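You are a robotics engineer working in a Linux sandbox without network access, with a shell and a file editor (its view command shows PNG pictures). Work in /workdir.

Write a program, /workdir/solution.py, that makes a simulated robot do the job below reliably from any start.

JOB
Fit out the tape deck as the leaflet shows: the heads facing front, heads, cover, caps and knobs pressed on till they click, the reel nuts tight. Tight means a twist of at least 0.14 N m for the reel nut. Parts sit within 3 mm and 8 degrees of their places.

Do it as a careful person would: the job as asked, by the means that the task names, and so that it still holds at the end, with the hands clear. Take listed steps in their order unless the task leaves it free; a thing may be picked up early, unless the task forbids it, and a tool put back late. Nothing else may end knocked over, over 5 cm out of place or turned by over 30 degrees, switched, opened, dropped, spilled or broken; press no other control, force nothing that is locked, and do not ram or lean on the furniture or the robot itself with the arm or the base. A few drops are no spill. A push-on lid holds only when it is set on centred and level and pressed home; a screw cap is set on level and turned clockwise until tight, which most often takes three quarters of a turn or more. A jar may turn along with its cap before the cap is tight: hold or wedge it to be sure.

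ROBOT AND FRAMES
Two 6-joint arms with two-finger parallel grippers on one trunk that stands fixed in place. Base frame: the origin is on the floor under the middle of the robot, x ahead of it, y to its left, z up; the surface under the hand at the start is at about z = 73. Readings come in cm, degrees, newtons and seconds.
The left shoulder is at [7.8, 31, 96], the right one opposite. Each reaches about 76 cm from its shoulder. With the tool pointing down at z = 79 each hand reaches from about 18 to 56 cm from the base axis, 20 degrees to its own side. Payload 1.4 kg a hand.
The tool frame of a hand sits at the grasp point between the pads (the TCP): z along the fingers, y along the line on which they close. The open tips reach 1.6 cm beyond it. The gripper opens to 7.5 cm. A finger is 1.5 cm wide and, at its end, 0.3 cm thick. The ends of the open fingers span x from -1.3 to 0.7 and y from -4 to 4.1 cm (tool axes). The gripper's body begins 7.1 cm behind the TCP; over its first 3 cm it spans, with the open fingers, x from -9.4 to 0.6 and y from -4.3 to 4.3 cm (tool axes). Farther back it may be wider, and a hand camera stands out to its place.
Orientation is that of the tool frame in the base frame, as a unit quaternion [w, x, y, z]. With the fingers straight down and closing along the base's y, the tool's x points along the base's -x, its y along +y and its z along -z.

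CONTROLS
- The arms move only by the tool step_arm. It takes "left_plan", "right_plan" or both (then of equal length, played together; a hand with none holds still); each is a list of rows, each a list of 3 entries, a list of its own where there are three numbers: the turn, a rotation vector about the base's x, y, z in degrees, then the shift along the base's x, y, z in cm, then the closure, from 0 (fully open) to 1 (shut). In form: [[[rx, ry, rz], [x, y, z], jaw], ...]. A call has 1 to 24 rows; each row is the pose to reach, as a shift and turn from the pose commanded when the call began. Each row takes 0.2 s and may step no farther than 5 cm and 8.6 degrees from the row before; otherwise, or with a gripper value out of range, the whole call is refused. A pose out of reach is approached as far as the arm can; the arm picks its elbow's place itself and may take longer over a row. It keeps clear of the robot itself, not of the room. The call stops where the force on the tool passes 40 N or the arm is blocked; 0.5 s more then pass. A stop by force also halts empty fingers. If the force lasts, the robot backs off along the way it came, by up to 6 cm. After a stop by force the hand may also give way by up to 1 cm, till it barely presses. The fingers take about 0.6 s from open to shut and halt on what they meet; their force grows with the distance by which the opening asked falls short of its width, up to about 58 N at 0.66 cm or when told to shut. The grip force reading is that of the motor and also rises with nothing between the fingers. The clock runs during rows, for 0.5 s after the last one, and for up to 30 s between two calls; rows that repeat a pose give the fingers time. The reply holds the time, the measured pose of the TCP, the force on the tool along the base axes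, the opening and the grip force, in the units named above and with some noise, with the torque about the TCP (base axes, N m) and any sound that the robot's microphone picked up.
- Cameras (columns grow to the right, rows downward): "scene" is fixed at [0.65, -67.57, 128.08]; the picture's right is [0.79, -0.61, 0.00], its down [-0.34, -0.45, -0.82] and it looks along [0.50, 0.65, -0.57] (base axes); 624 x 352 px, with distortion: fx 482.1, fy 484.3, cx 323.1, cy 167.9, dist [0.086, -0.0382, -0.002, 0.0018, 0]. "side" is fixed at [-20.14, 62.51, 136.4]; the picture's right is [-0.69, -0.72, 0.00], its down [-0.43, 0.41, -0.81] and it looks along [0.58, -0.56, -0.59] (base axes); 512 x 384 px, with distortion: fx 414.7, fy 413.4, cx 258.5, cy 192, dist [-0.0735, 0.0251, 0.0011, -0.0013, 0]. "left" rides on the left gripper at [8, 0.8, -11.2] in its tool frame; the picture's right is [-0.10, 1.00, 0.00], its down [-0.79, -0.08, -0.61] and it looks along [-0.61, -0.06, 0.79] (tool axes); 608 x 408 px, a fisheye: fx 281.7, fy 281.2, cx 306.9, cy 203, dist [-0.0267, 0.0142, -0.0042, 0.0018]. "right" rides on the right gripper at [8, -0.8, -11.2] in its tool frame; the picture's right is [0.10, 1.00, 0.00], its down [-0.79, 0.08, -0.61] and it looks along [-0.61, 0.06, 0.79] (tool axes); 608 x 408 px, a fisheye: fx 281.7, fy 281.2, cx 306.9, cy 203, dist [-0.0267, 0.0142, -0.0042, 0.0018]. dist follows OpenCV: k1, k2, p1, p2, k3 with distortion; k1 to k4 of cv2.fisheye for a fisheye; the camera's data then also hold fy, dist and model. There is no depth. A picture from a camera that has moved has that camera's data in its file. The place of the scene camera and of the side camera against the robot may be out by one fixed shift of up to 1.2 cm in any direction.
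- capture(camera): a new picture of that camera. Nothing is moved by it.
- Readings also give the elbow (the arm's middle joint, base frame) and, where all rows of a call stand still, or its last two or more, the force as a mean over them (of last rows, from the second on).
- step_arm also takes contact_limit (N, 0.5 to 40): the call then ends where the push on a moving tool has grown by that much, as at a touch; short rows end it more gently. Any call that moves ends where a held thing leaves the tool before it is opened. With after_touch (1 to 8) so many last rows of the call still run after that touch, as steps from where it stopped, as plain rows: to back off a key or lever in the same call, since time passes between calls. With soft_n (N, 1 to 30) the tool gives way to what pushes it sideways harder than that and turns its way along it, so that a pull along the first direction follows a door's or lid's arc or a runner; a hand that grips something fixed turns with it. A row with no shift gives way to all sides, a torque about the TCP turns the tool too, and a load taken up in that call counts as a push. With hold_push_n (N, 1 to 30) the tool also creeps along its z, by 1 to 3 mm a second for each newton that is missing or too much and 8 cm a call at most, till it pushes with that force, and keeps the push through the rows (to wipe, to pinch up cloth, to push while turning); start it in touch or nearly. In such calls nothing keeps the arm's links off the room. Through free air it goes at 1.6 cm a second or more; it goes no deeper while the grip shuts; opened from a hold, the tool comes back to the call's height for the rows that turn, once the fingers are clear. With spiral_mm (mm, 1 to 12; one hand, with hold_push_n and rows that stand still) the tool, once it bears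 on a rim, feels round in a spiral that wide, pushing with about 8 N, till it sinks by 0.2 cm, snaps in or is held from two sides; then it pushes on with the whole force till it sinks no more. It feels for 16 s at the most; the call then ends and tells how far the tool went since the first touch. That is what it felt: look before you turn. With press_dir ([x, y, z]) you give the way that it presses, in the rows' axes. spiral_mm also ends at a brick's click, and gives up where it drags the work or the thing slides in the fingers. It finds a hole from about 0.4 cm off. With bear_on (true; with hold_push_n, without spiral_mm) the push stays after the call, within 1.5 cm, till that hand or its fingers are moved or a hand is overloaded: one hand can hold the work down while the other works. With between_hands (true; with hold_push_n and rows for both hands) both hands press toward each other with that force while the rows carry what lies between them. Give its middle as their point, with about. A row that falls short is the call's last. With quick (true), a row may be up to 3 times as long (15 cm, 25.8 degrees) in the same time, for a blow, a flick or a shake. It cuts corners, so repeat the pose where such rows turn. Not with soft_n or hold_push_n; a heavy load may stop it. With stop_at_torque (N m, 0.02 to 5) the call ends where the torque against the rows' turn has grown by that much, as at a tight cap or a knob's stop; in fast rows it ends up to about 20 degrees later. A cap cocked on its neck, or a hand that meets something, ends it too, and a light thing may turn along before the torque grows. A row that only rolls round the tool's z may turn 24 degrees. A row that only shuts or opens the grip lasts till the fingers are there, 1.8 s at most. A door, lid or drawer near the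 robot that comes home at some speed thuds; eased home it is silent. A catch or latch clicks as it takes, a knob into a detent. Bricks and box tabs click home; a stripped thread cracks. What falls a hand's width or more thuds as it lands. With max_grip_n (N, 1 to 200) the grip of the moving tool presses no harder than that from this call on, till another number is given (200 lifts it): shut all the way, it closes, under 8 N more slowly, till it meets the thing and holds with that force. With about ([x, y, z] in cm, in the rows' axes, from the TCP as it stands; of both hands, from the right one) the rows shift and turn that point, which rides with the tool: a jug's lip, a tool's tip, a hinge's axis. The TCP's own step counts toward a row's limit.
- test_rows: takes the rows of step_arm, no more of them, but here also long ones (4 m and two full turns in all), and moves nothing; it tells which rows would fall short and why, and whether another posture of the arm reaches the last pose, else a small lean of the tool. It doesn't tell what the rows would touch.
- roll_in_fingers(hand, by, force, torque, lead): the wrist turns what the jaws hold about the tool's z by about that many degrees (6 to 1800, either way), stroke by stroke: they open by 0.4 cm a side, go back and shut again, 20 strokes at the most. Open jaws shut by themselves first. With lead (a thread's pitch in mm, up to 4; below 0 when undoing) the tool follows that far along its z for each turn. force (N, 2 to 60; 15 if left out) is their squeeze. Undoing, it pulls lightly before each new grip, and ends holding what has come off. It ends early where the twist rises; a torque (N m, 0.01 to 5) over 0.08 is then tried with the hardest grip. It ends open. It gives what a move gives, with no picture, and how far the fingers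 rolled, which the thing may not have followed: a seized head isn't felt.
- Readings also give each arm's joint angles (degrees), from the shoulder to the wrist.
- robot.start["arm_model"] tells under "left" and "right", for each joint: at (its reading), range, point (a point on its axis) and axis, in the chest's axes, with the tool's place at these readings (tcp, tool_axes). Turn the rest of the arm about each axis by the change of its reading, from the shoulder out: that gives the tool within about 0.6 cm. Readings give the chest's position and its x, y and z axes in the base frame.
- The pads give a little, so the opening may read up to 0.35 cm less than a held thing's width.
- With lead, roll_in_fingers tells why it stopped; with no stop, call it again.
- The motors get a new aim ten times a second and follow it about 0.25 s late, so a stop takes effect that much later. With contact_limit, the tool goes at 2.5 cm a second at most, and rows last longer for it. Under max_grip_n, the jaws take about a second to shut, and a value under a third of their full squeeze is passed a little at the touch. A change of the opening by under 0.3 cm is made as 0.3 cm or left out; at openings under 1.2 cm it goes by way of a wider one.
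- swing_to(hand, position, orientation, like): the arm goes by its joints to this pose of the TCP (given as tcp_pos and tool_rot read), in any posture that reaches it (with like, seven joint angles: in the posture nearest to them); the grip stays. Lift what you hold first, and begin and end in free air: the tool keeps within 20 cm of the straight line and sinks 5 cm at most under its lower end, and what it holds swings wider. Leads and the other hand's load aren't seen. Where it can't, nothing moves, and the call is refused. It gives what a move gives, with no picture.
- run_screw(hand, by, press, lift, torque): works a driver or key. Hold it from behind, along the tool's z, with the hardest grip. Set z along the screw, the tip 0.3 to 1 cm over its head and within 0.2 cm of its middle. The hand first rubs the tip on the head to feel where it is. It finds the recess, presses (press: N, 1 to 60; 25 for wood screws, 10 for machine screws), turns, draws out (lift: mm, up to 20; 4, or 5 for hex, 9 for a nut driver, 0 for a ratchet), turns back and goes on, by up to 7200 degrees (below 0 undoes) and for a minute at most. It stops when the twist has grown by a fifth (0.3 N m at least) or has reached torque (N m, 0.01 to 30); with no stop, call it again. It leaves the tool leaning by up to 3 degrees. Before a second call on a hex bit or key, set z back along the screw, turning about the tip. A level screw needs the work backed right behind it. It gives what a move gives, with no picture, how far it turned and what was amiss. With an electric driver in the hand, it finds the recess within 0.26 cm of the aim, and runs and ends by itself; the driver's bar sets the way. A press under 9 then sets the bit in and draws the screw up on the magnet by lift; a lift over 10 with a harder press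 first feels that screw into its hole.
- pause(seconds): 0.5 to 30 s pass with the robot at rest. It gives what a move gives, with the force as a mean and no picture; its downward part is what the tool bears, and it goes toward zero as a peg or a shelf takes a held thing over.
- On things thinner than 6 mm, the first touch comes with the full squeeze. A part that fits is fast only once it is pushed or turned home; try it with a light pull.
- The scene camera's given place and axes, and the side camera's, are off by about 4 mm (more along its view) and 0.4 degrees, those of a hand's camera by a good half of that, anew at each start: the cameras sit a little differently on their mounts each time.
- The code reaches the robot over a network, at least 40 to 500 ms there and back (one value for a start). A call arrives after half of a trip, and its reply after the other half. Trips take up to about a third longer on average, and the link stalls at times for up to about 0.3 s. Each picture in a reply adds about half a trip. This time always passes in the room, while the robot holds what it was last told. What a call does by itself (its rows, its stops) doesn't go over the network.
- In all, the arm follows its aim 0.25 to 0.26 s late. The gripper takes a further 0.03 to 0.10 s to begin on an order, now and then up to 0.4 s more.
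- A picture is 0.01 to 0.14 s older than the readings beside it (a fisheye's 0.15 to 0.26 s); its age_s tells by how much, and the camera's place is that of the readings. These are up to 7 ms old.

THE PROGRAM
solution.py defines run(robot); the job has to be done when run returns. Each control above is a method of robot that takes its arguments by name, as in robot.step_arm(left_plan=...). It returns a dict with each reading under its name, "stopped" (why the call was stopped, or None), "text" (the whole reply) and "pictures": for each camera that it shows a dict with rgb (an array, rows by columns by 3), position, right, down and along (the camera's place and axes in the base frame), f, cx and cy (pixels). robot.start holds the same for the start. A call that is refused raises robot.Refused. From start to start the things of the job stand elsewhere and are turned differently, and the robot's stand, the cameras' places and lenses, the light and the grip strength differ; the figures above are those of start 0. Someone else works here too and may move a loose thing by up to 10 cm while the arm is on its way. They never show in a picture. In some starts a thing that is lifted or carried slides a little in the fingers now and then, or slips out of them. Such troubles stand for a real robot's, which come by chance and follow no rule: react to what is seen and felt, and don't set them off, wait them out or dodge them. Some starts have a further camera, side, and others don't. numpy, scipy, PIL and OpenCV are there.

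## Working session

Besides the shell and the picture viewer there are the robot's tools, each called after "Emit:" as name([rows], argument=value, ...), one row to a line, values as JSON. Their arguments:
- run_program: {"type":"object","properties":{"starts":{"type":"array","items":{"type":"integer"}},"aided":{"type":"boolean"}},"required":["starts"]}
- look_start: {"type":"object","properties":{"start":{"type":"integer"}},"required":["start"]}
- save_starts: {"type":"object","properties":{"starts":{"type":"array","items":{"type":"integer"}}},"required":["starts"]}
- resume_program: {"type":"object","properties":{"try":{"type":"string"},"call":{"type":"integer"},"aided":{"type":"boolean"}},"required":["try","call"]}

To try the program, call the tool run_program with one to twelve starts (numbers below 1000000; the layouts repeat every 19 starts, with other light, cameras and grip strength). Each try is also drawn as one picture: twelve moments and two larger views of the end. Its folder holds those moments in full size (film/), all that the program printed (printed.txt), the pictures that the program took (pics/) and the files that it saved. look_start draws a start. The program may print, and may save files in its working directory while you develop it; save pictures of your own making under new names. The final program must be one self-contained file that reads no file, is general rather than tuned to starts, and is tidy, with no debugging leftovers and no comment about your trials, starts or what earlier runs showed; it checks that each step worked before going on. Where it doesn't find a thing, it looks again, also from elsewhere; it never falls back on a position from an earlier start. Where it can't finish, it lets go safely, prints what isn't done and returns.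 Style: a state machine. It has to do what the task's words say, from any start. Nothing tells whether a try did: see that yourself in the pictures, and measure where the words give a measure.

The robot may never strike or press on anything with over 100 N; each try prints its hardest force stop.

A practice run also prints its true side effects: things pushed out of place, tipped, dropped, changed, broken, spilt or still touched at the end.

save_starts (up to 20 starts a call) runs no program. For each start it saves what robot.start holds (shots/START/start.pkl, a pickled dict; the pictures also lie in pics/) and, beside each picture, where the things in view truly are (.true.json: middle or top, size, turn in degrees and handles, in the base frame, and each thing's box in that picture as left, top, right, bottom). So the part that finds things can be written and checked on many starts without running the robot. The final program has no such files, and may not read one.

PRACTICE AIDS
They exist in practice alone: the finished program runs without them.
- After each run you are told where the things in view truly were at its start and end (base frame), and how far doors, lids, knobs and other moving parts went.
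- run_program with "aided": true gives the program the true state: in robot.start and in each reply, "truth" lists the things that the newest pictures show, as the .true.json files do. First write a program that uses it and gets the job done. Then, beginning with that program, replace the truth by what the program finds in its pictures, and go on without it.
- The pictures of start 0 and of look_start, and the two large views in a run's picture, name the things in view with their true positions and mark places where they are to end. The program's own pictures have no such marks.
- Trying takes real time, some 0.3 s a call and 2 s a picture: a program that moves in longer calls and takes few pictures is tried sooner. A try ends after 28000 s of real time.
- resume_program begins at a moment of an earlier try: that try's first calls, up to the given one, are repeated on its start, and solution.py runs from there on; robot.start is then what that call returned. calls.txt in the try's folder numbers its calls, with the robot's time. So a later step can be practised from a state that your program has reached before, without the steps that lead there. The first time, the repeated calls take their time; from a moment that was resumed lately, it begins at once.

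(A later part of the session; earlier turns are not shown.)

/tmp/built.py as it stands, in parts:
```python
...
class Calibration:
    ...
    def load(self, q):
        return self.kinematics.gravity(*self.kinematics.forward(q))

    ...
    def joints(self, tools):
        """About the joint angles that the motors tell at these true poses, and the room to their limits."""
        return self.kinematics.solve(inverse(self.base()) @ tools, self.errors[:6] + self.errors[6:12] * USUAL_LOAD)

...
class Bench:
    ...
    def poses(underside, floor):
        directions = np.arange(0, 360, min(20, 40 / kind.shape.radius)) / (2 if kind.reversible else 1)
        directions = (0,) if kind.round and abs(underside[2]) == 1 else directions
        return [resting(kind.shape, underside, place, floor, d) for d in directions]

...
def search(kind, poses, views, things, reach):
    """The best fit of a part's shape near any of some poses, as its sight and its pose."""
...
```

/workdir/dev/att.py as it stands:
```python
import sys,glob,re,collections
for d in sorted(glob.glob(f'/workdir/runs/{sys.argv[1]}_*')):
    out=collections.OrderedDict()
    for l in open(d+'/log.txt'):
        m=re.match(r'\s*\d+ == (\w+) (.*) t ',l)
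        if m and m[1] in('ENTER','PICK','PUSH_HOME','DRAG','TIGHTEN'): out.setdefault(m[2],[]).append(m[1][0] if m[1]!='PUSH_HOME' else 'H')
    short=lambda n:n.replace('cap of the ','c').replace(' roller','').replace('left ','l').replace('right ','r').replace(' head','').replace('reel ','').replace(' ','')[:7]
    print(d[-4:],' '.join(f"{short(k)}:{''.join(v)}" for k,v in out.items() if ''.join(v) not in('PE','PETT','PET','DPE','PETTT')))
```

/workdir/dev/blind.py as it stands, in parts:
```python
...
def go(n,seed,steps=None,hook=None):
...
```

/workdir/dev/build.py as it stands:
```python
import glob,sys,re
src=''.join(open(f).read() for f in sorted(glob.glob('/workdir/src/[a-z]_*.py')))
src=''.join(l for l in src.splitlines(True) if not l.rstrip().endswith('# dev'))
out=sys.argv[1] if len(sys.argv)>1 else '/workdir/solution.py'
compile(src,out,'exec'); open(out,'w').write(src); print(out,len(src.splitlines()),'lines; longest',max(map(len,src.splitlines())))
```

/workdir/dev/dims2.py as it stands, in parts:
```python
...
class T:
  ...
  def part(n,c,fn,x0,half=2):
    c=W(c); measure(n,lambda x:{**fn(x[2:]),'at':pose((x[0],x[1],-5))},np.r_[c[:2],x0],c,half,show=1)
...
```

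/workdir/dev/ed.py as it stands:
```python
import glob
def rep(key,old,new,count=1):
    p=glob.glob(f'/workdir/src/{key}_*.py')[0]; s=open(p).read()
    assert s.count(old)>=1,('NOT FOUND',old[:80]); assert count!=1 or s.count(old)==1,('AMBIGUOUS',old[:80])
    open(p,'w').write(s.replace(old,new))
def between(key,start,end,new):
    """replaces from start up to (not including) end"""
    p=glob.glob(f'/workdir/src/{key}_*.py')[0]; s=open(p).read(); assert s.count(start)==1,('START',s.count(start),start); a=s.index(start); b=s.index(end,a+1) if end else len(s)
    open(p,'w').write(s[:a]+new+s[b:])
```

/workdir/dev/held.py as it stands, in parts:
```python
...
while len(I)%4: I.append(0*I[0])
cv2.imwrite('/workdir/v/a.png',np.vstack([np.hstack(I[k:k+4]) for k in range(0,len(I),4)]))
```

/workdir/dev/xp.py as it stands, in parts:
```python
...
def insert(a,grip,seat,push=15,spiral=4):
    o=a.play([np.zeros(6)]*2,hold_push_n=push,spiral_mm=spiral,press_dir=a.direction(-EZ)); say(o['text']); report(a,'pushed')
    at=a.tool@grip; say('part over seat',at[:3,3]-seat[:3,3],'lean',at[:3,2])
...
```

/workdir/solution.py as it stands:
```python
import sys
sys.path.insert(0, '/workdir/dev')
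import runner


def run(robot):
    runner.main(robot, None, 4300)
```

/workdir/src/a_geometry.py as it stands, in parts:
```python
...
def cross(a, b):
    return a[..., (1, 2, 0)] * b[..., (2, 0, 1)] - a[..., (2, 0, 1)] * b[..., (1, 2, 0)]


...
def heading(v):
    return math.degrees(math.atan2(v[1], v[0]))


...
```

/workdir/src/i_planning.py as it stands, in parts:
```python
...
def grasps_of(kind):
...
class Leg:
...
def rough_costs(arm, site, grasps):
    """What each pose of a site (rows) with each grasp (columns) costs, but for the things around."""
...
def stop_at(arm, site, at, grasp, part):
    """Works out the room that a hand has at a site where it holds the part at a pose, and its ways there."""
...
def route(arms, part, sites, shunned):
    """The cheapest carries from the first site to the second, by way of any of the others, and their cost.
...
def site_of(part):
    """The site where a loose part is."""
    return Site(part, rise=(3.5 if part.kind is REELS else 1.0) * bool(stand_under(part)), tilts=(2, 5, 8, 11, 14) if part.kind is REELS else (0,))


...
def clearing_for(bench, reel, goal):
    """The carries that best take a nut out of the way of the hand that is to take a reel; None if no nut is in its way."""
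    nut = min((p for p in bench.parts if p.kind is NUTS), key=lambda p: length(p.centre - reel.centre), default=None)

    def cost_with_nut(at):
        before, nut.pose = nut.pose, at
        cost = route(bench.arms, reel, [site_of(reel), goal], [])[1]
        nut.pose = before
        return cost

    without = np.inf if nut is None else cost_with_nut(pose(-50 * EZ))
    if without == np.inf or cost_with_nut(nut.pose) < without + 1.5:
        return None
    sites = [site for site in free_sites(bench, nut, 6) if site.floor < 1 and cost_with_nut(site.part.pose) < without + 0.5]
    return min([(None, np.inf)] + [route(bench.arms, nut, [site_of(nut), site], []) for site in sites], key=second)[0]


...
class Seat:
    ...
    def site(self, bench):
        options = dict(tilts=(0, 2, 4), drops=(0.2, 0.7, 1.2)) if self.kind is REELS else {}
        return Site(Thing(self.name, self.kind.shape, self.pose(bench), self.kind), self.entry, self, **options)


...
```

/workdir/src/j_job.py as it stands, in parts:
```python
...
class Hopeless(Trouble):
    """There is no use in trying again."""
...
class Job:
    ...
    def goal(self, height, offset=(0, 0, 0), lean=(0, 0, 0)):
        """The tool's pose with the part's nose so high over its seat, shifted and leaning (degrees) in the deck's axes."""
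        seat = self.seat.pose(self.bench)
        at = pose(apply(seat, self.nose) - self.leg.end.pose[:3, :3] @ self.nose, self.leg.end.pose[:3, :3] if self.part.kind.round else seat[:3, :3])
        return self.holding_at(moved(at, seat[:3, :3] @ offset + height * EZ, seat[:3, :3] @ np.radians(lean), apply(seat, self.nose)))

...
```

```bash
cd /workdir && cat > /tmp/d3.py <<'E'
import sys; sys.path.insert(0,'/workdir/dev')
from blind import *
L=int(sys.argv[1])
def hook(job,G):
    def plan_(s):
        b=s.bench; goal=s.seat.site(b)
        def show(t):
            legs,c=route(b.arms,s.part,[site_of(s.part),goal],[]); l=legs[0]; print(t,round(c,1),l.arm.side,G['describe'](l.start),l.start.opening,G['describe'](l.end),l.end.opening,[np.degrees(l.arm.calibration.joints(x.tool)[0][0]).round() for x in (l.start,l.end)])
        show('with'); b.parts=[p for p in b.parts if p.kind is not NUTS]; show('without')
        gr=grasps_of(REELS)
        for arm in b.arms:
            c=rough_costs(arm,goal,gr); rows={}
            for v,g in zip(*np.nonzero(np.isfinite(c))):
                t=goal.poses[v]@gr[g].tool; h=round(heading(t[:3,2])/5)*5; tilt=round(np.degrees(np.arcsin(-t[2,2])))
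                if h%10: continue
                st=stop_at(arm,goal,goal.poses[v],gr[g],s.part)
                if np.isfinite(st.cost): rows.setdefault((arm.side,int(g),h),[]).append((c[v,g]+st.cost,f't{tilt} z{goal.poses[v][2,3]:.1f}:{c[v,g]:.1f}+{st.cost:.1f}/{st.opening:.1f}'))
            for k in sorted(rows): print('  ',k,*[r[1] for r in sorted(rows[k])[:3]])
        raise Hopeless('x')
    Job.plan=plan_
go(L,int(sys.argv[2]),lambda s:s[7:],hook)
E
cd dev && python /tmp/d3.py 12 1 2>&1 | cut -c1-220;  python /tmp/d3.py 12 0 2>&1 | cut -c1-220
```

```text
12 with 11.1 left h152 t14 c1.0 [-35.   8.] 3.3 h101 t4 c2.1  2.8 [array([ 22.,  53., 116., -15., 165., -34.]), array([ 68.,  65.,  92., -47., 168., -76.])]
without 9.9 left h147 t11 c0.4 [-35.   8.] 4.0 h101 t4 c2.1  2.8 [array([ 23.,  55., 124., -46., 165., -53.]), array([ 68.,  65.,  92., -47., 168., -76.])]
   ('left', 1, 100) t4 z8.1:2.4+2.1/2.8
   ('left', 1, 110) t4 z8.1:4.3+1.6/2.8
   ('right', 0, 170) t4 z8.1:5.0+0.0/2.8
   ('right', 1, 160) t4 z8.1:2.8+0.0/2.8 t4 z7.1:2.5+0.4/2.4 t4 z7.6:2.6+0.5/2.8
   ('right', 1, 170) t2 z8.1:2.0+0.2/2.8 t2 z7.6:1.7+0.5/2.8 t4 z7.6:2.2+0.2/2.8
Not done: full reel, empty reel, left reel nut, right reel nut. The last trouble: x.
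   robot 3 real 4 
   !! TROUBLE Hopeless('x')
12 with 10.9 left h147 t14 c0.8 [-35.   8.] 3.3 h106 t4 c1.6  2.8 [array([ 21.,  53., 124., -36., 161., -41.]), array([ 66.,  67.,  83., -28., 171., -58.])]
without 9.7 left h147 t11 c0.4 [-35.   8.] 4.0 h106 t4 c1.6  2.8 [array([ 21.,  56., 124., -45., 164., -46.]), array([ 66.,  67.,  83., -28., 171., -58.])]
   ('left', 1, 100) t4 z8.1:2.3+2.1/2.8
   ('left', 1, 110) t4 z8.1:3.4+1.6/2.8
   ('right', 0, 170) t4 z7.6:3.0+0.0/2.8 t4 z8.1:3.2+0.1/2.8 t4 z7.1:3.2+0.1/2.4
   ('right', 1, 160) t4 z8.1:2.4+0.0/2.8 t4 z7.1:2.0+0.4/2.4 t4 z7.6:2.2+0.5/2.8
   ('right', 1, 170) t2 z8.1:1.9+0.2/2.8 t2 z7.6:1.6+0.5/2.8 t4 z7.6:2.1+0.2/2.8
Not done: full reel, empty reel, left reel nut, right reel nut. The last trouble: x.
   robot 2 real 5 
   !! TROUBLE Hopeless('x')
```

```bash
cd /workdir && cat > /tmp/e1.py <<'E'
import sys; sys.path.insert(0,'/workdir/dev')
from ed import *
rep('i',"cost_with_nut(nut.pose) < without + 1.5:","cost_with_nut(nut.pose) < without + 0.8:")
rep('i',"cost_with_nut(site.part.pose) < without + 0.5]","cost_with_nut(site.part.pose) < without + 0.3]")
E
python /tmp/e1.py; cd dev; time python blind.py "s[7:8]" 1 12; grep "plan\|clearing\|==\|TOUCH" ../runs/blind12/log.txt | cut -c1-200; sed -n 482,545p ../src/j_job.py
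```

```text
12 The tape deck is fitted out.
   robot 91 real 39 
   plan reel 9.90 ((left 1.20 h147 t11 c0.4 [-35.   8.] h101 t4 c2.1 )) 
   plan reel 8.40 ((right 1.20 h130 t5 c0.2 [35.  8.] h-179 t4 c0.5 ))
== FIND None t 2.60
== CHOOSE None t 2.60
== PLAN full reel t 2.60
   clearing ((left h90 t-0 c0.0 [-23.   3.] h120 t-0 c0.0 [-40.  -5.]))
== PICK full reel t 2.60
== PUT_DOWN full reel t 10.40
== PLAN full reel t 17.60
== CHOOSE full reel t 17.60
== PLAN full reel t 17.60
   clearing ()
plan reel 9.90 ((left 1.20 h147 t11 c0.4 [-35.   8.] h101 t4 c2.1 ))
== PICK full reel t 17.60
== ENTER full reel t 29.80
== PRESS full reel t 39.40
== RELEASE full reel t 40.40
== CHECK full reel t 46.60
== CHOOSE full reel t 50.40
== PLAN empty reel t 50.40
   clearing ()
plan reel 8.40 ((right 1.20 h130 t5 c0.2 [35.  8.] h-179 t4 c0.5 ))
== PICK empty reel t 50.40
== ENTER empty reel t 67.00
== PRESS empty reel t 77.40
== RELEASE empty reel t 78.60
== CHECK empty reel t 84.40
== CHOOSE empty reel t 88.20
== FINISH empty reel t 88.20

    def sight_held(self, resting=False):
        """Learns from a picture where the held part is over the deck. If it rests on top of its post or slot, its height is known."""
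        arm, shape = self.arm, self.part.shape
        hand = [Thing('hand', hand_at(arm.opening, True), arm.tool)] * bool(self.watcher)
        view = (self.watcher or arm).look(self.held() + hand, loaded=resting and not self.watcher)
        if view.placed:
            tool, things = arm.tool if self.watcher else view.tool, self.others() + hand
            at = believed = tool @ self.grip
            if resting:
                at = pose(EZ * (apply(self.seat.pose(self.bench), self.nose)[2] + self.seat.entry - apply(at, self.nose)[2])) @ at
            shifts = grid(*[spread(-0.6, 0.6, 0.06)] * 2, (0,)).reshape(-1, 3)
            best = shifts[np.argmax(support(shape, at, [view], things, shifts, 1.0) - 0.1 * length(shifts))]
            freedom = freedom_of(np.diag([0.2, 0.2, 0.02 if resting else 0.15]), np.diag([1.5, 1.5, 0.0 if self.part.kind.round else 0.5]))
            at = refine(shape, pose(best) @ at, [view], freedom, things, expected=at)
            note('   held', resting, apply(at, self.nose) - apply(believed, self.nose), np.degrees(difference(at, believed)[3:]), support(shape, at, [view], things))  # dev
            if support(shape, at, [view], things)[0] > 0.15:
                self.grip = inverse(tool) @ (pose(EZ * (believed[2, 3] - at[2, 3])) @ at if self.watcher else at)

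    def enter(self):
        """Looks at the part over its place and makes an attempt to get it onto its post or into its slot."""
        arm, seat = self.arm, self.seat
        slant = slant_of(arm, self.goal(seat.entry), seat.pose(self.bench)[:3, 3])
        aloof = slant > FLAT + 8 or self.part.kind is COVERS
        hover = self.goal(seat.entry + (3.0 if aloof else 1.1))
        if self.attempts:
            arm.move(self.goal(seat.entry + 1.0), hover, pace=0.5, steady=True)
        else:
            self.travel(arm, hover)
        self.attempts, arm.sounds = self.attempts + 1, ''
        if self.attempts > MOST_ATTEMPTS:
            self.shunned.append(self.leg.end.tool)
            raise Trouble(f'the {self.part.name} would not go into its place')
        self.fit_grip(arm.look(self.held()), 0.04, 0.08, self.most_slide())
        if self.ill_held():
            raise Trouble(f'the {self.part.name} has moved in the fingers')
        if self.attempts == (1 if slant > FLAT else 4):
            self.post_watcher()
        if aloof:
            arm.move(self.goal(seat.entry + 1.1))
        if self.watcher:
            self.sight_held()
        around = 0.11 * (self.attempts > 4) * turn(EZ, 140 * self.attempts) @ EX
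        entered = self.sweep(around) if self.part.shape is HEAD else self.peck(around)
        self.feel_grip()
        if not entered and self.part.shape is not HEAD:
            self.sight_held(resting=True)
        return State.PRESS if entered else State.ENTER

    def peck(self, offset):
        """Lowers the part onto its post, rubbing it round a little if it stays on top, and tells whether it went on."""
        arm, entry = self.arm, self.seat.entry
        holes = apply(self.grip, [self.nose + x * EX for x in ((-6, 6) if self.part.kind is COVERS else (0,))])
        arm.move(self.goal(entry + 0.7, offset), pace=0.4)
        for count, height in enumerate((0.4, 0.3, 0.25, 0.25)):
            if not arm.move(self.goal(entry + height, offset)) or count and self.over_seat()[2] > entry + height + 0.4:
                return False
            note('   hover', self.over_seat(), np.degrees(difference(arm.tool, self.goal(0))[3:]))  # dev
            if length((apply(arm.tool, holes) - apply(self.goal(0, offset), holes))[:, :2]).max() < 0.07:
                break
        arm.move(self.goal(entry - 0.8, offset), pace=0.15)
        note('   peck', self.over_seat(), entry, arm.felt('ft_force'), arm.sounds)  # dev
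        if self.over_seat()[2] > entry - 0.4:
            rub = [self.goal(entry - 0.5, offset + (0.18 + 0.012 * k) * turn(EZ, 45 * k) @ EX) for k in range(20)]
real	0m39.748s
user	0m39.627s
sys	0m0.082s
```

```bash
cd /workdir && ls runs/022_start2034/film; python - <<'E'
from PIL import Image
print(Image.open('/workdir/runs/022_start2034/film.png').size)
E
```

```text
00_0s.png
01_36s.png
02_97s.png
03_139s.png
04_196s.png
05_306s.png
06_423s.png
07_645s.png
08_755s.png
09_891s.png
10_1103s.png
11_1268s.png
(1280, 1000)
```

View /workdir/runs/022_start2034/film.png

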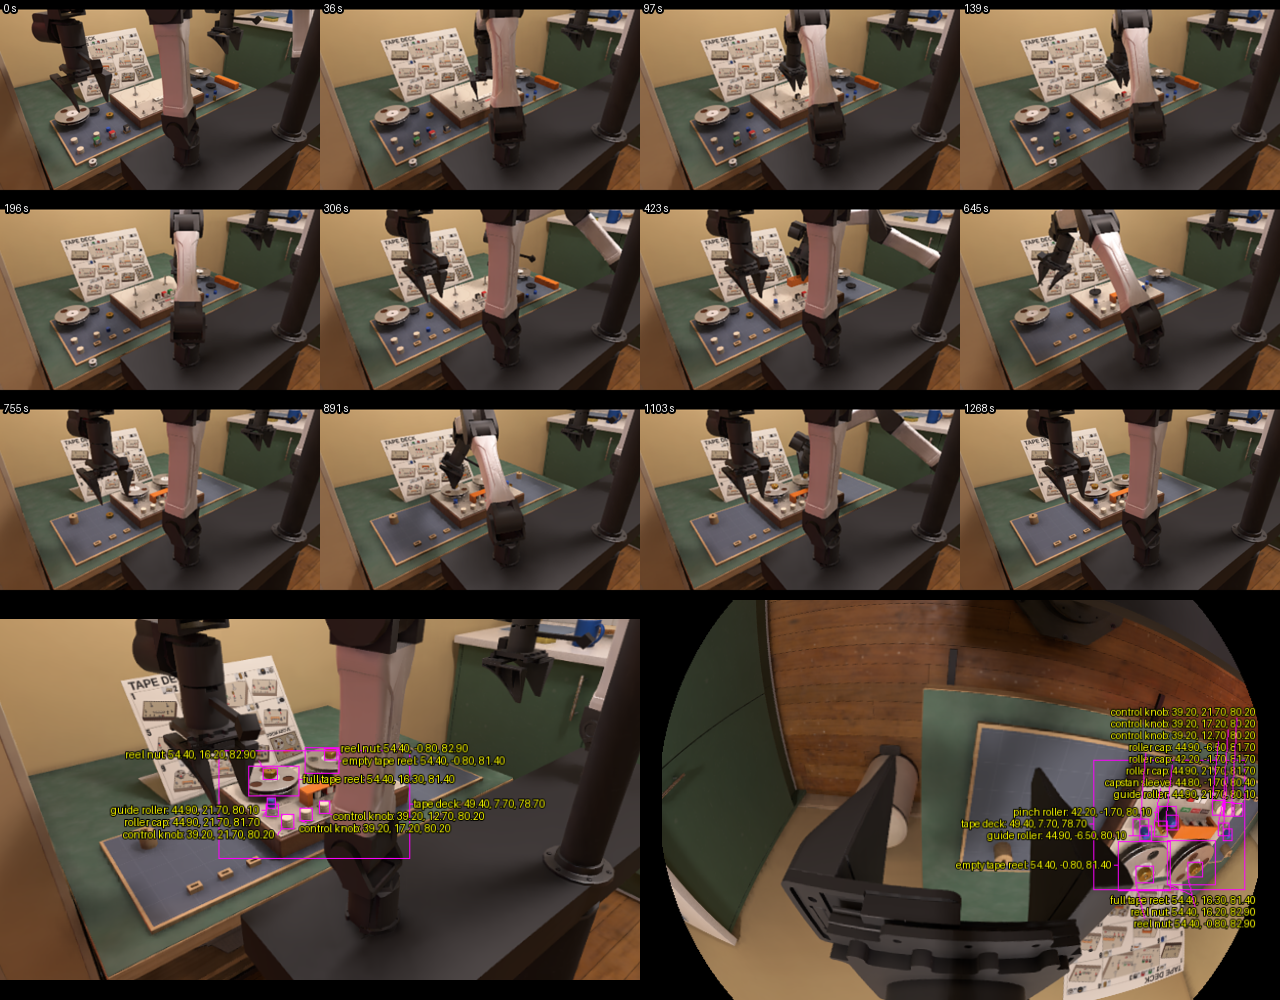

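```bash
cd /workdir && ls runs/022_start2034/pics | head -6; ls runs/022_start2034/pics | wc -l; cat runs/022_start2034/pics/$(ls runs/022_start2034/pics | grep json | sed -n 9p) | tr -d ' \n' | cut -c1-600; echo; python - <<'E'
import json,glob
f=glob.glob('/workdir/shots/8/pics/*scene*.true.json'); d=json.load(open(f[0])); print(str(d)[:500])
E
grep -n "SLOTS\|PLATE_Z =" src/e_scene.py | head -4
```

```text
000_left.json
000_left.png
000_right.json
000_right.png
000_scene.json
000_scene.png
256
{"position":[27.06,-5.24,98.38],"right":[-0.8042,0.5943,-0.0086],"down":[0.4548,0.6247,0.6348],"along":[0.3826,0.5066,-0.7726],"f":281.7,"cx":306.9,"cy":203.0,"fy":281.2,"dist":[-0.0267,0.0142,-0.0042,0.0018],"model":"fisheye","age_s":0.192}

{'time_s': 0.0, 'things': [{'name': 'tape deck', 'centre': [38.9, 6.6, 78.7], 'size': [35.2, 26.2, 9.7], 'yaw': 1.0, 'tilt': 0, 'foot_top_z': [73.9, 83.6], 'box': [212, 134, 391, 220]}, {'name': 'reel table', 'centre': [51.1, 28.6, 74.7], 'size': [5.4, 5.4, 1.6], 'yaw': -130.0, 'tilt': 0, 'foot_top_z': [73.9, 75.5], 'box': [198, 204, 226, 221]}, {'name': 'full tape reel', 'centre': [47.4, 43.2, 77.7], 'size': [12.7, 12.1, 1.2], 'yaw': -90.0, 'tilt': 0, 'foot_top_z': [77.1, 78.3], 'box': [163, 22
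10:TABLE_Z, PLATE_Z = -0.9, 5.0
15:SLOTS = [(-3.4, -5.2), (0.0, -5.2), (3.4, -5.2)]
157:    for (x, y), ink in zip(SLOTS, (-bright, (0, -0.6, -0.4), (-1, 0, 0))):
```

```bash
cd /workdir && cat > dev/ends.py <<'E'
"""ends.py batch : close views of the heads and cover from each run's own pictures, into v/a.png"""
import sys,glob,json,re,numpy as np,cv2
def unit(v): return v/np.linalg.norm(v,axis=-1,keepdims=True)
rows=[]
for run in sorted(glob.glob(f'/workdir/runs/{sys.argv[1]}_start*')):
    n=int(run.split('start')[-1])
    if len(sys.argv)>2 and str(n) not in sys.argv[2:]: continue
    deck=[t for f in glob.glob(f'/workdir/shots/{n%19}/pics/*.true.json') for t in json.load(open(f))['things'] if t['name']=='tape deck'][0]
    a=np.radians(deck['yaw']); front=np.array([np.sin(a),-np.cos(a),0]); c=np.array([*deck['centre'][:2],80.3])+5.2*front
    fs=[f for f in sorted(glob.glob(run+'/pics/*.json'),key=lambda f:int(f.split('/')[-1].split('_')[0])) if re.search('(left|right).json',f)]; rated=[]
    for k,f in enumerate(fs):
        d=json.load(open(f)); R=np.array([d['right'],d['down'],d['along']]); v=c-np.array(d['position']); w=R@unit(v)
        if w[2]>0.55 and (w[1]<0.15 or abs(w[0])>0.62): rated.append((k/len(fs),(-unit(v)@front+0.25)/np.linalg.norm(v)**0.8,f,d,R,v))
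    ims=[]
    for lo,hi in ((0.18,0.5),(0.55,1.01)):
        _,_,f,d,R,v=max((r for r in rated if lo<r[0]<hi),key=lambda r:r[1])
        z=unit(v); x=unit(np.cross(z,[0,0,1])); y=np.cross(z,x)
        P=(v+np.linspace(-11,11,300)[None,:,None]*x+np.linspace(-8,8,218)[:,None,None]*y)@R.T
        r=np.hypot(P[...,0],P[...,1]); t=np.arctan2(r,P[...,2]); t=t*(1+sum(k*t**(2*i+2) for i,k in enumerate(d['dist'])))
        im=cv2.remap(cv2.imread(f[:-4]+'png'),(d['cx']+d['f']*t*P[...,0]/r).astype('f4'),(d['cy']+d['fy']*t*P[...,1]/r).astype('f4'),cv2.INTER_CUBIC)
        im=(im*min(2,235/np.percentile(im,98))).clip(0,255).astype('u1'); cv2.putText(im,f'{n}',(3,16),0,.55,(0,255,255),2); ims.append(im)
    rows.append(np.hstack(ims))
while len(rows)%3: rows.append(0*rows[0])
cv2.imwrite('/workdir/v/a.png',np.vstack([np.hstack(rows[k:k+3]) for k in range(0,len(rows),3)]))
E
python dev/ends.py 022
```

```text
(no output)
```

View /workdir/v/a.png

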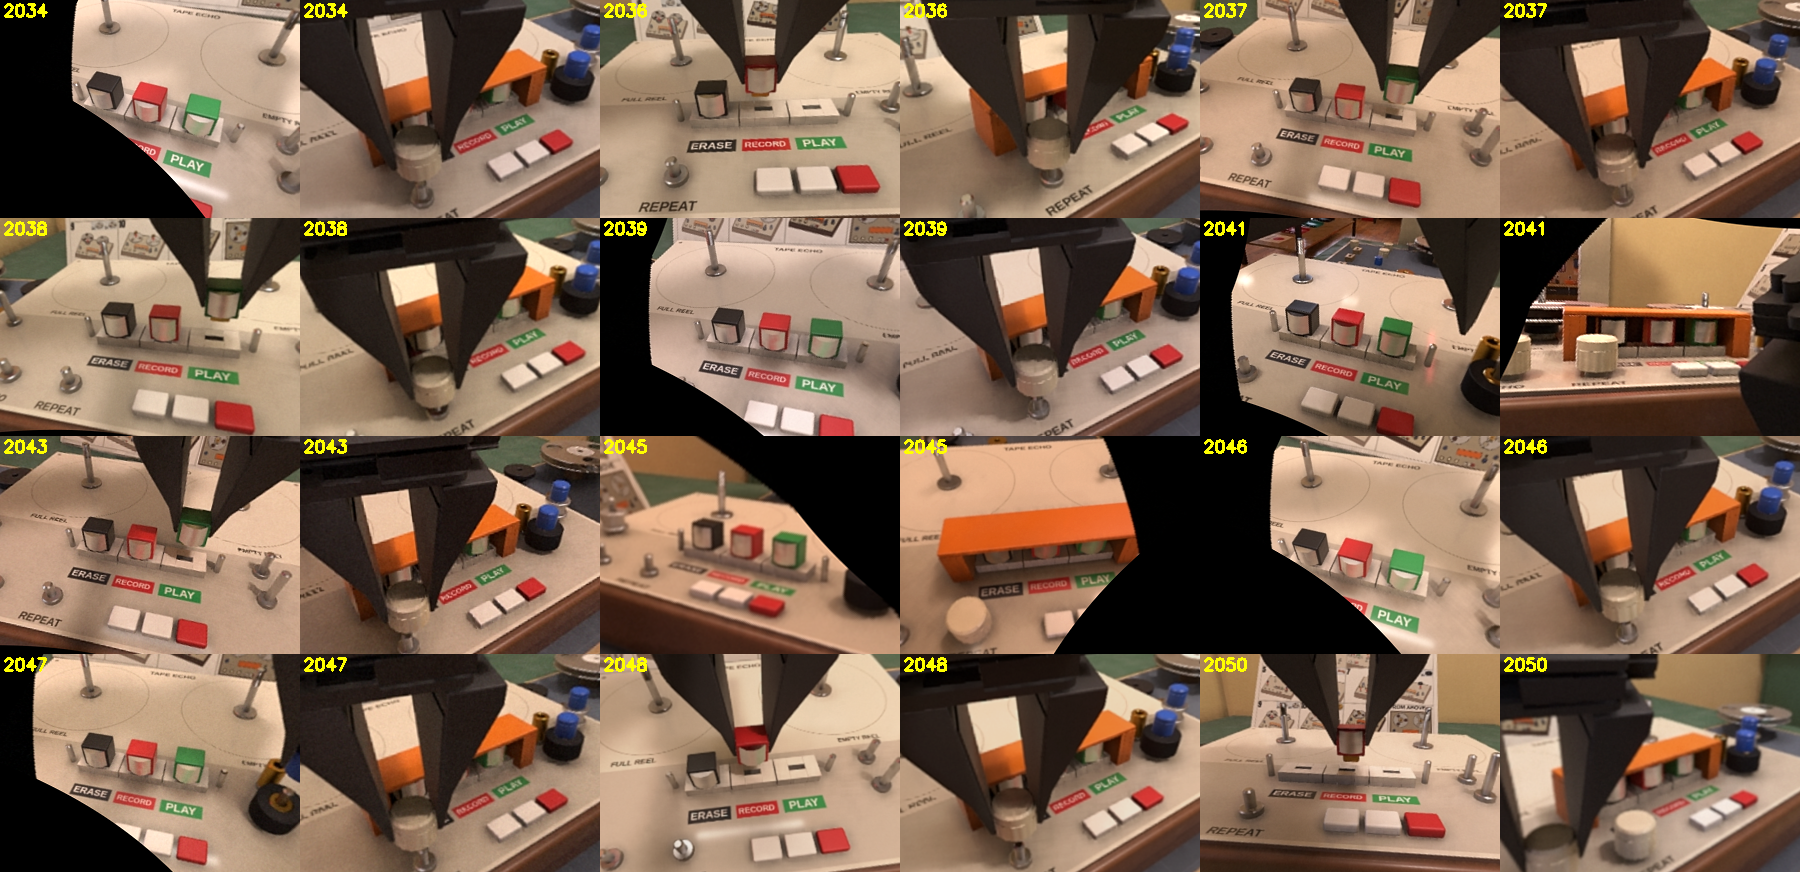

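```bash
cd /workdir && python dev/att.py 022 2>&1 | cut -c1-230; grep -H "TROUBLE" runs/022_start*/log.txt | grep -v 2045 | sed 's/runs.022_start//; s/.log.txt//' | cut -c1-150; python dev/lint.py 2>&1 | tail -30 | cut -c1-160
```

```text
2034 record:PEE pinch:PPE rguide:PEE clguide:PEPE headcov:PPE
2036 erase:PEEE record:PEEEE knob1:PEE knob2:PEE emptyre:PEE lnut:PPETT
2037 rguide:PEE headcov:PPPE knob2:PEE rtable:PEEE rnut:PPETT
2038 erase:PEE record:PEE capstan:PEE knob1:PEEE emptyre:PEE
2039 cpinch:PEPE headcov:PPE
2041 erase:PEE headcov:PPE knob1:PEE lnut:PPETT
2043 capstan:PEEEEE headcov:PPE knob1:PPE knob2:PEE rtable:PEEEE emptyre:PEE rnut:PEETT
2045 play:PPE headcov:PPE knob1:PEE fullree:PPPPPPPPPP
2046 record:PPE lguide:PEE headcov:PPPE knob2:PEEEEPEEH knob3:PPE
2047 record:PPE pinch:PEE headcov:PPE rtable:PEE
2048 headcov:PPE emptyre:PEE
2050 record:PPEEE rguide:PEE headcov:PPE knob2:PEEEEE rtable:PEEEPEEE lnut:PEETT
2034: 213 !! TROUBLE Trouble('the cap has moved in the fingers')
2037: 549 !! TROUBLE Slipped('the reel nut slipped out of the fingers')
2039: 175 !! TROUBLE Trouble('the cap has moved in the fingers')
2041: 441 !! TROUBLE Slipped('the reel nut slipped out of the fingers')
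2046: 375 !! TROUBLE Trouble('the knob has moved in the fingers')
2050: 505 !! TROUBLE Trouble('the reel table has moved in the fingers')
/tmp/built.py 2606 lines; longest 169
unused globals []
unused attrs ['push_home', 'orient', 'tighten', 'plan', 'press', 'choose', 'release', 'enter', 'felt', 'pick', 'check', 'drag', 'recover']
unknown self attrs {'SCATTER', 'USUAL', 'HEIGHTS', 'STEP', 'DOUBT'}
```

```bash
cd /workdir && python dev/build.py /tmp/clean.py && awk 'length>140{print FILENAME":"NR": "length}' /tmp/clean.py | wc -l; awk 'length>150{print NR": "$0}' /tmp/clean.py | cut -c1-175; sed -n 1,30p src/a_geometry.py; grep -n "#" /tmp/clean.py | grep -v "# ----" | sed 's/^\([0-9]*\):.*# /\1 /' | cut -c1-150 | paste -sd'|' | cut -c1-5000
```

```text
/tmp/clean.py 2606 lines; longest 169
32
593:                                                               rings_of(SHADE, (0.1, 0), (0.1, 1.6))[::2]]), 2, (-EZ, EX), reversible=True, mirrors=True)
594: CAPS = Kind('cap', CAP, [BLUE], np.vstack([rings_of(BLUE, (0.55, 0), (0.78, 0.8), (0.55, 1.53), (0.1, 1.53)), rings_of(SHADE, (0.1, 0))]), 3, ENDS_OR_SIDE)
595: KNOBS = Kind('knob', KNOB, [CREAM], np.vstack([rings_of(CREAM, (0.75, 0), (1.09, 0.8), (0.75, 1.64), (0.1, 1.64)), rings_of(SHADE, (0.1, 0))]), 3, ENDS_OR_SIDE)
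598: REEL_TABLES = Kind('reel table', REEL_TABLE, [BLACK], rings_of(BLACK, (0.9, 0), (2.2, 1.0), (1.2, 1.6), (2.2, 1.6)), 2, (-EZ, EZ, unit(np.array([1, 0, -1.5]))))
599: REELS = Kind('reel', REEL, [SILVER], rings_of(SILVER, (2.6, 0), (5.8, 0), (2.6, 1.2), (5.8, 1.2)), 2, (-EZ,), reversible=True, stand=STAND, stand_height=3.2)
601: HOLDERS = Kind('holder', HOLDER, [WOOD], painted(WOOD, grid((-0.95, 0, 0.95), (-0.55, 0.55), (1.0,)), grid((-0.6, 0.6), (-0.8, 0.8), (0.5,))), 3, (-EZ,), round=False)
603: LOOK_ALIKES = [[REELS], [COVERS], [REEL_TABLES], [NUTS], [CAPS], [PINCH_ROLLERS], [KNOBS, GUIDE_ROLLERS], [SLEEVES], [HOLDERS], HEADS[:0:-1], HEADS[:1]]
1577: BITES = [((0.1, 0, 1.05), 0.0), ((0.35, 0, 1.25), 0.15), ((0.1, 0, 1.5), 0.5), ((0.0, 0, 1.8), 1.3)]  # a part's middle in the tool's frame, and its cost
1771:     undersides = {HEAD: (EX, -EX, EY), COVER: (-EZ, EY)}.get(part.shape, (-EZ,) + (EX,) * int(abs(part.pose[2, 2]) < 0.5 or part.pose[2, 2] < 0 and not kind.reversible))
2513:         arm.move(pose(-travel * EZ) @ tool, arm.pressing(pose(-travel * EZ) @ tool, point, -(18 + 3 * self.tries if self.seat.clicks else 6) * EZ), pace=0.15)
import contextlib
import copy
import enum
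import functools
import itertools
import math
import operator
import time
from dataclasses import dataclass

import cv2
import numpy as np
from scipy.spatial import ConvexHull
from scipy.spatial.transform import Rotation

# Lengths are in cm and angles in degrees unless a name says otherwise; poses are 4 x 4 matrices.

# ---------------------------------------------------------------------------------------------- geometry

EX, EY, EZ = np.eye(3)
NO_SHIFT = np.zeros((1, 3))
first, second, inverse = operator.itemgetter(0), operator.itemgetter(1), np.linalg.inv


def length(v):
    return np.sqrt(np.einsum('...k,...k', v, v))


def unit(v):
    return v / (length(v)[..., None] + 1e-12)
16 Lengths are in cm and angles in degrees unless a name says otherwise; poses are 4 x 4 matrices.|208 the readings hold a seventh, fixed joint|209 kg; rough, they only shape the sag|267 in a straight arm, friction reads as a great force|310 by the marks that it shows|311 unless those marks aren't where they should be|494 The world frame lies in the middle of the mat's top: x to the robot's right, y away from it, z up.|495 The deck's frame lies in the middle of its plate: x to the right as seen from its front, y to its back.|497 roughly, in the robot's base frame|501 the part of the table where a hand can take things|532 Colours as brightness, warmth and greenness against the mat's (logarithmic), each with its spread|567 those that stand out against the mat|570 the directions that may point down, the usual one first|573 what it may be kept on|575 the sight that leaves no doubt|576 by how much its sides are darker than its top|577 so that it has its colour only where it reflects what is above|602 The kinds in groups that can be mistaken for one another, the plainest first|659 between the ends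 of the fingers, in the tool's frame|660 A finger's cross-sections: z, the far end of its x range, and its inner and outer face beyond the opening's edge|698 N m on the joints|699 make a camera's shifts and spins comparable|715 what the errors don't explain of a camera's pose|826 of the bold marks in sight: how many were found, and how many there are|955 N m per radian|1080 a picture is a little older than the call that takes it|1134 where there may be things that aren't known yet|1143 what points down of a round part that stands on the mat's edge|1319 parts may lie on these|1423 The table and the mat are sunk a little here, since the fingers have to come near them.|1426 in the base frame|1427 of a hand, in its tool's frame|1428 what is left to a reel on its stand, which tips at a touch|1574 by how much the fingers open wider than a part, at the least|1575 what the hand's body needs beside it to draw a head over its slot|1576 how far hand and part move away from a place before they travel|1577 a part's middle in the tool's frame, and its cost|1582 in the part's frame|1614 how far it has to go straight up to come free|1616 of a reel|1617 from how far above it may be let slide into place|1635 the part's|1656 a stretched arm is too unsteady to get its fingers round a reel's rim|1847 x, y and z in the deck's frame|1848 how far above that the part meets its post or slot|1878 for the right half of the table|1879 for the left arm|1880 of a reel nut, above its seat|1881 grip (N) and torque (N m) to run a nut down, and to make sure of it|1882 cm; degrees from row to row|1883 degrees from the vertical; a steeper view doesn't tell a height, a flatter one not a distance|1884 degrees and cm by which a part may move in the fingers before it is taken anew|1885 degrees about x and y, and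 N, with which a head feels for its slot|1932 the pose of the held part in the tool's frame|1934 with the part that is held|2129 A head that has fallen over needs the hand to lie low beside its slot, so it goes in before its neighbours.|2421 friction holds the hand back by an unknown way
```

```bash
cd /workdir && sed -n 1,118p src/e_scene.py | sed -n '60,118p' | cut -c1-175; python dev/build.py /tmp/clean.py >/dev/null; awk 'length>140 && length<=150{print NR": "$0}' /tmp/clean.py
```

```text
def rings_of(colour, *rings):
    return painted(colour, *[circle(radius, z, 2.0) for radius, z in rings])


def head_spots(colour):
    return np.vstack([painted(colour, grid((-0.6, 0, 0.6), (-0.4, 0.5), (0, 1.96)), grid((-0.98, 0.98), (-0.4, 0.4), (0.4, 1.0, 1.6)),
                              grid((-0.6, 0, 0.6), (0.78,), (0.4, 1.6))),
                      painted(MIRROR, grid((-0.3, 0.3), (-1.15,), (0.5, 1.0, 1.5))),
                      painted(AMBER, grid((-0.3, 0.3), (-0.2, 0.2), (-0.4,)), grid((-0.6, 0.6), (0,), (-0.2, -0.45)))])


@dataclass(eq=False)
class Kind:
    """A sort of part: its shape, the colours on it, how many there are and the ways in which it can lie."""
    name: str
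    shape: Shape
    colours: list  # those that stand out against the mat
    spots: np.ndarray
    count: int
    undersides: tuple  # the directions that may point down, the usual one first
    round: bool = True
    reversible: bool = False
    stand: Shape = None  # what it may be kept on
    stand_height: float = 0.0
    plain: float = 1.0  # the sight that leaves no doubt
    shading: float = 0.0  # by how much its sides are darker than its top
    mirrors: bool = False  # so that it has its colour only where it reflects what is above

    def spot_normals(self):
        return unit(np.array([self.shape.distances(self.spots[:, :3] + step) - self.shape.distances(self.spots[:, :3] - step)
                              for step in 0.1 * np.eye(3)]).T)


ENDS_OR_SIDE = (-EZ, EZ, EX)
HEADS = [Kind(f'{name} head', HEAD, [colour] * (name != 'erase'), head_spots(colour), 1, (-EX, EX, EY, EZ, -EY),
              round=False, stand=HOLDER, stand_height=1.0, plain=0.95, shading=0.55)
         for name, colour in (('erase', GREY_BLACK), ('record', RED), ('play', GREEN))]
SLEEVES = Kind('capstan sleeve', SLEEVE, [BRASS], rings_of(BRASS, (0.5, 0), (0.66, 0.6), (0.66, 1.6), (0.5, 2.2)), 1, (-EZ, EX), reversible=True)
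PINCH_ROLLERS = Kind('pinch roller', PINCH_ROLLER, [RUBBER, BRASS], np.vstack([rings_of(RUBBER, (1.1, 0.1), (1.49, 0.8), (1.1, 1.6)),
                                                              rings_of(BRASS, (0.5, 0.1), (0.5, 1.6))]), 1, (-EZ, EX), reversible=True)
GUIDE_ROLLERS = Kind('guide roller', GUIDE_ROLLER, [CHROME], np.vstack([rings_of(CHROME, (0.8, 0), (0.87, 0.6), (0.87, 1.0), (0.8, 1.6)),
                                                              rings_of(SHADE, (0.1, 0), (0.1, 1.6))[::2]]), 2, (-EZ, EX), reversible=True, mirrors=True)
CAPS = Kind('cap', CAP, [BLUE], np.vstack([rings_of(BLUE, (0.55, 0), (0.78, 0.8), (0.55, 1.53), (0.1, 1.53)), rings_of(SHADE, (0.1, 0))]), 3, ENDS_OR_SIDE)
KNOBS = Kind('knob', KNOB, [CREAM], np.vstack([rings_of(CREAM, (0.75, 0), (1.09, 0.8), (0.75, 1.64), (0.1, 1.64)), rings_of(SHADE, (0.1, 0))]), 3, ENDS_OR_SIDE)
COVERS = Kind('cover', COVER, [ORANGE], painted(ORANGE, grid(spread(-6, 6, 2), (-1, 1), (3.0, 3.29)), grid(spread(-6, 6, 2), (1.3, 1.59), (1.5,)),
                                      grid((-6, 6), (-1.59,), (0.7, 1.5, 2.3))), 1, (-EZ, EZ, EY, -EY), round=False)
REEL_TABLES = Kind('reel table', REEL_TABLE, [BLACK], rings_of(BLACK, (0.9, 0), (2.2, 1.0), (1.2, 1.6), (2.2, 1.6)), 2, (-EZ, EZ, unit(np.array([1, 0, -1.5]))))
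REELS = Kind('reel', REEL, [SILVER], rings_of(SILVER, (2.6, 0), (5.8, 0), (2.6, 1.2), (5.8, 1.2)), 2, (-EZ,), reversible=True, stand=STAND, stand_height=3.2)
NUTS = Kind('reel nut', NUT, [AMBER], rings_of(AMBER, (0.75, 0), (1.47, 1.1), (1.0, 1.7)), 2, ENDS_OR_SIDE)
HOLDERS = Kind('holder', HOLDER, [WOOD], painted(WOOD, grid((-0.95, 0, 0.95), (-0.55, 0.55), (1.0,)), grid((-0.6, 0.6), (-0.8, 0.8), (0.5,))), 3, (-EZ,), round=False)
# The kinds in groups that can be mistaken for one another, the plainest first
LOOK_ALIKES = [[REELS], [COVERS], [REEL_TABLES], [NUTS], [CAPS], [PINCH_ROLLERS], [KNOBS, GUIDE_ROLLERS], [SLEEVES], [HOLDERS], HEADS[:0:-1], HEADS[:1]]
KINDS = [kind for group in LOOK_ALIKES for kind in group]


@dataclass(eq=False)
589: SLEEVES = Kind('capstan sleeve', SLEEVE, [BRASS], rings_of(BRASS, (0.5, 0), (0.66, 0.6), (0.66, 1.6), (0.5, 2.2)), 1, (-EZ, EX), reversible=True)
596: COVERS = Kind('cover', COVER, [ORANGE], painted(ORANGE, grid(spread(-6, 6, 2), (-1, 1), (3.0, 3.29)), grid(spread(-6, 6, 2), (1.3, 1.59), (1.5,)),
1331:                     matches = [likeness(tints, np.ravel(colour)) for colour in kind.colours] or [3 * sample(view.corners, view.pixels(points))]
1337:             peaks += zip(blobs.ravel()[tops] / np.where(self.floors[tops] > 0, 2.5, 1), self.places[tops] + np.outer(self.floors[tops] + level, EZ))
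1345:         places = {kind: self.likely_places(kind)[:45 if kind.round or not kind.colours else 10] for kind in kinds if lacking(kind, self.things)}
1356:             best = [p.centre for p in surest(fits) if p.kind is kind and all(length((p.centre - q)[:2]) > 1 for q in likely[:kind.count + 3])]
1425:                                    (-60, -52.0, -4, 40, -5, 90), (-60, -50.5, -4, 4, -5, 90), (-30, 30, 20, 40, -5, 27)], step=50), np.eye(4))
1532:         step = random.normal(0, random.uniform(3, 14) * DEGREE, 6) * (0.7, 0.7, 1, 1.5, 1.5, 1.5) + aim * random.uniform(0, 0.5, 6) * (count % 3 > 0)
1566:     clear = easiest(arm, np.array(tools), costs, FULL_OPENING, 1.6, obstacles(arm) + (other_hand(arm) + other_hand(arm, 4.0)) * bool(screens))
1667:         costs.ravel()[fit] = extra[fit] + np.maximum(strain(arm, tools[fit]), 0.8 * strain(arm, pose(max(RISE, site.rise + 1) * EZ) @ tools[fit]))
1691:             cost = tightness(min(gaps)) + 0.3 * bool(rated) + 0.4 * max(strain(arm, np.array([pose(s) @ tool for s in way])).max() - here, 0)
1710:         empty_cost, empty_way = best([[3 * back, 3 * back + RISE * EZ], [3 * back + EZ], [2 * back + 0.5 * EZ, 2.5 * back + RISE * EZ]], empty, [])
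1764:     free = np.min([t.distances(places + 1.3 * EZ) if t is not bench.deck else POSTS_ONLY.distances(apply(inverse(t.pose), places + 1.3 * EZ))
1784:     return Site(part, rise=(3.5 if part.kind is REELS else 1.0) * bool(stand_under(part)), tilts=(2, 5, 8, 11, 14) if part.kind is REELS else (0,))
2035:         self.bench.parts = [t for t in self.bench.parts if t is not part and not (stand and t.shape is stand.shape and overlap(t, stand) > 0.3)]
2090:             if part.kind is not HOLDERS and not outdone and not clashes(part, self.bench.things) and sum(p.kind is part.kind for p in unsure) < 3:
2137:         order = min(itertools.permutations(parts), key=lambda o: sum(length(p.centre - s.pose(self.bench)[:3, 3]) ** 2 for p, s in zip(o, seats)))
2257:             score, grip, shift = max((max(1.5 * score + 0.05, 0.3), grip, shift), *[best_shift(at, 0.4, 0.4, 0.1) for at in pitched], key=first)
2260:         grip = refine(shape, pose(shift) @ grip, [own], freedom, things, expected=pose(shift - (shift @ ahead).clip(-level, level) * ahead) @ grip)
2319:         at = pose(apply(seat, self.nose) - self.leg.end.pose[:3, :3] @ self.nose, self.leg.end.pose[:3, :3] if self.part.kind.round else seat[:3, :3])
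2330:         tool = viewpoint(other, place, 19 + 0.5 * self.part.shape.radius, screens=[Thing('hand', hand_at(self.arm.opening, True), self.arm.tool)])
2441:         lowest = THREAD_START - 0.25 if seat.kind is NUTS else self.leg.end.pose[2, 3] - seat.pose(self.bench)[2, 3] if seat.kind is REELS else -0.05
```

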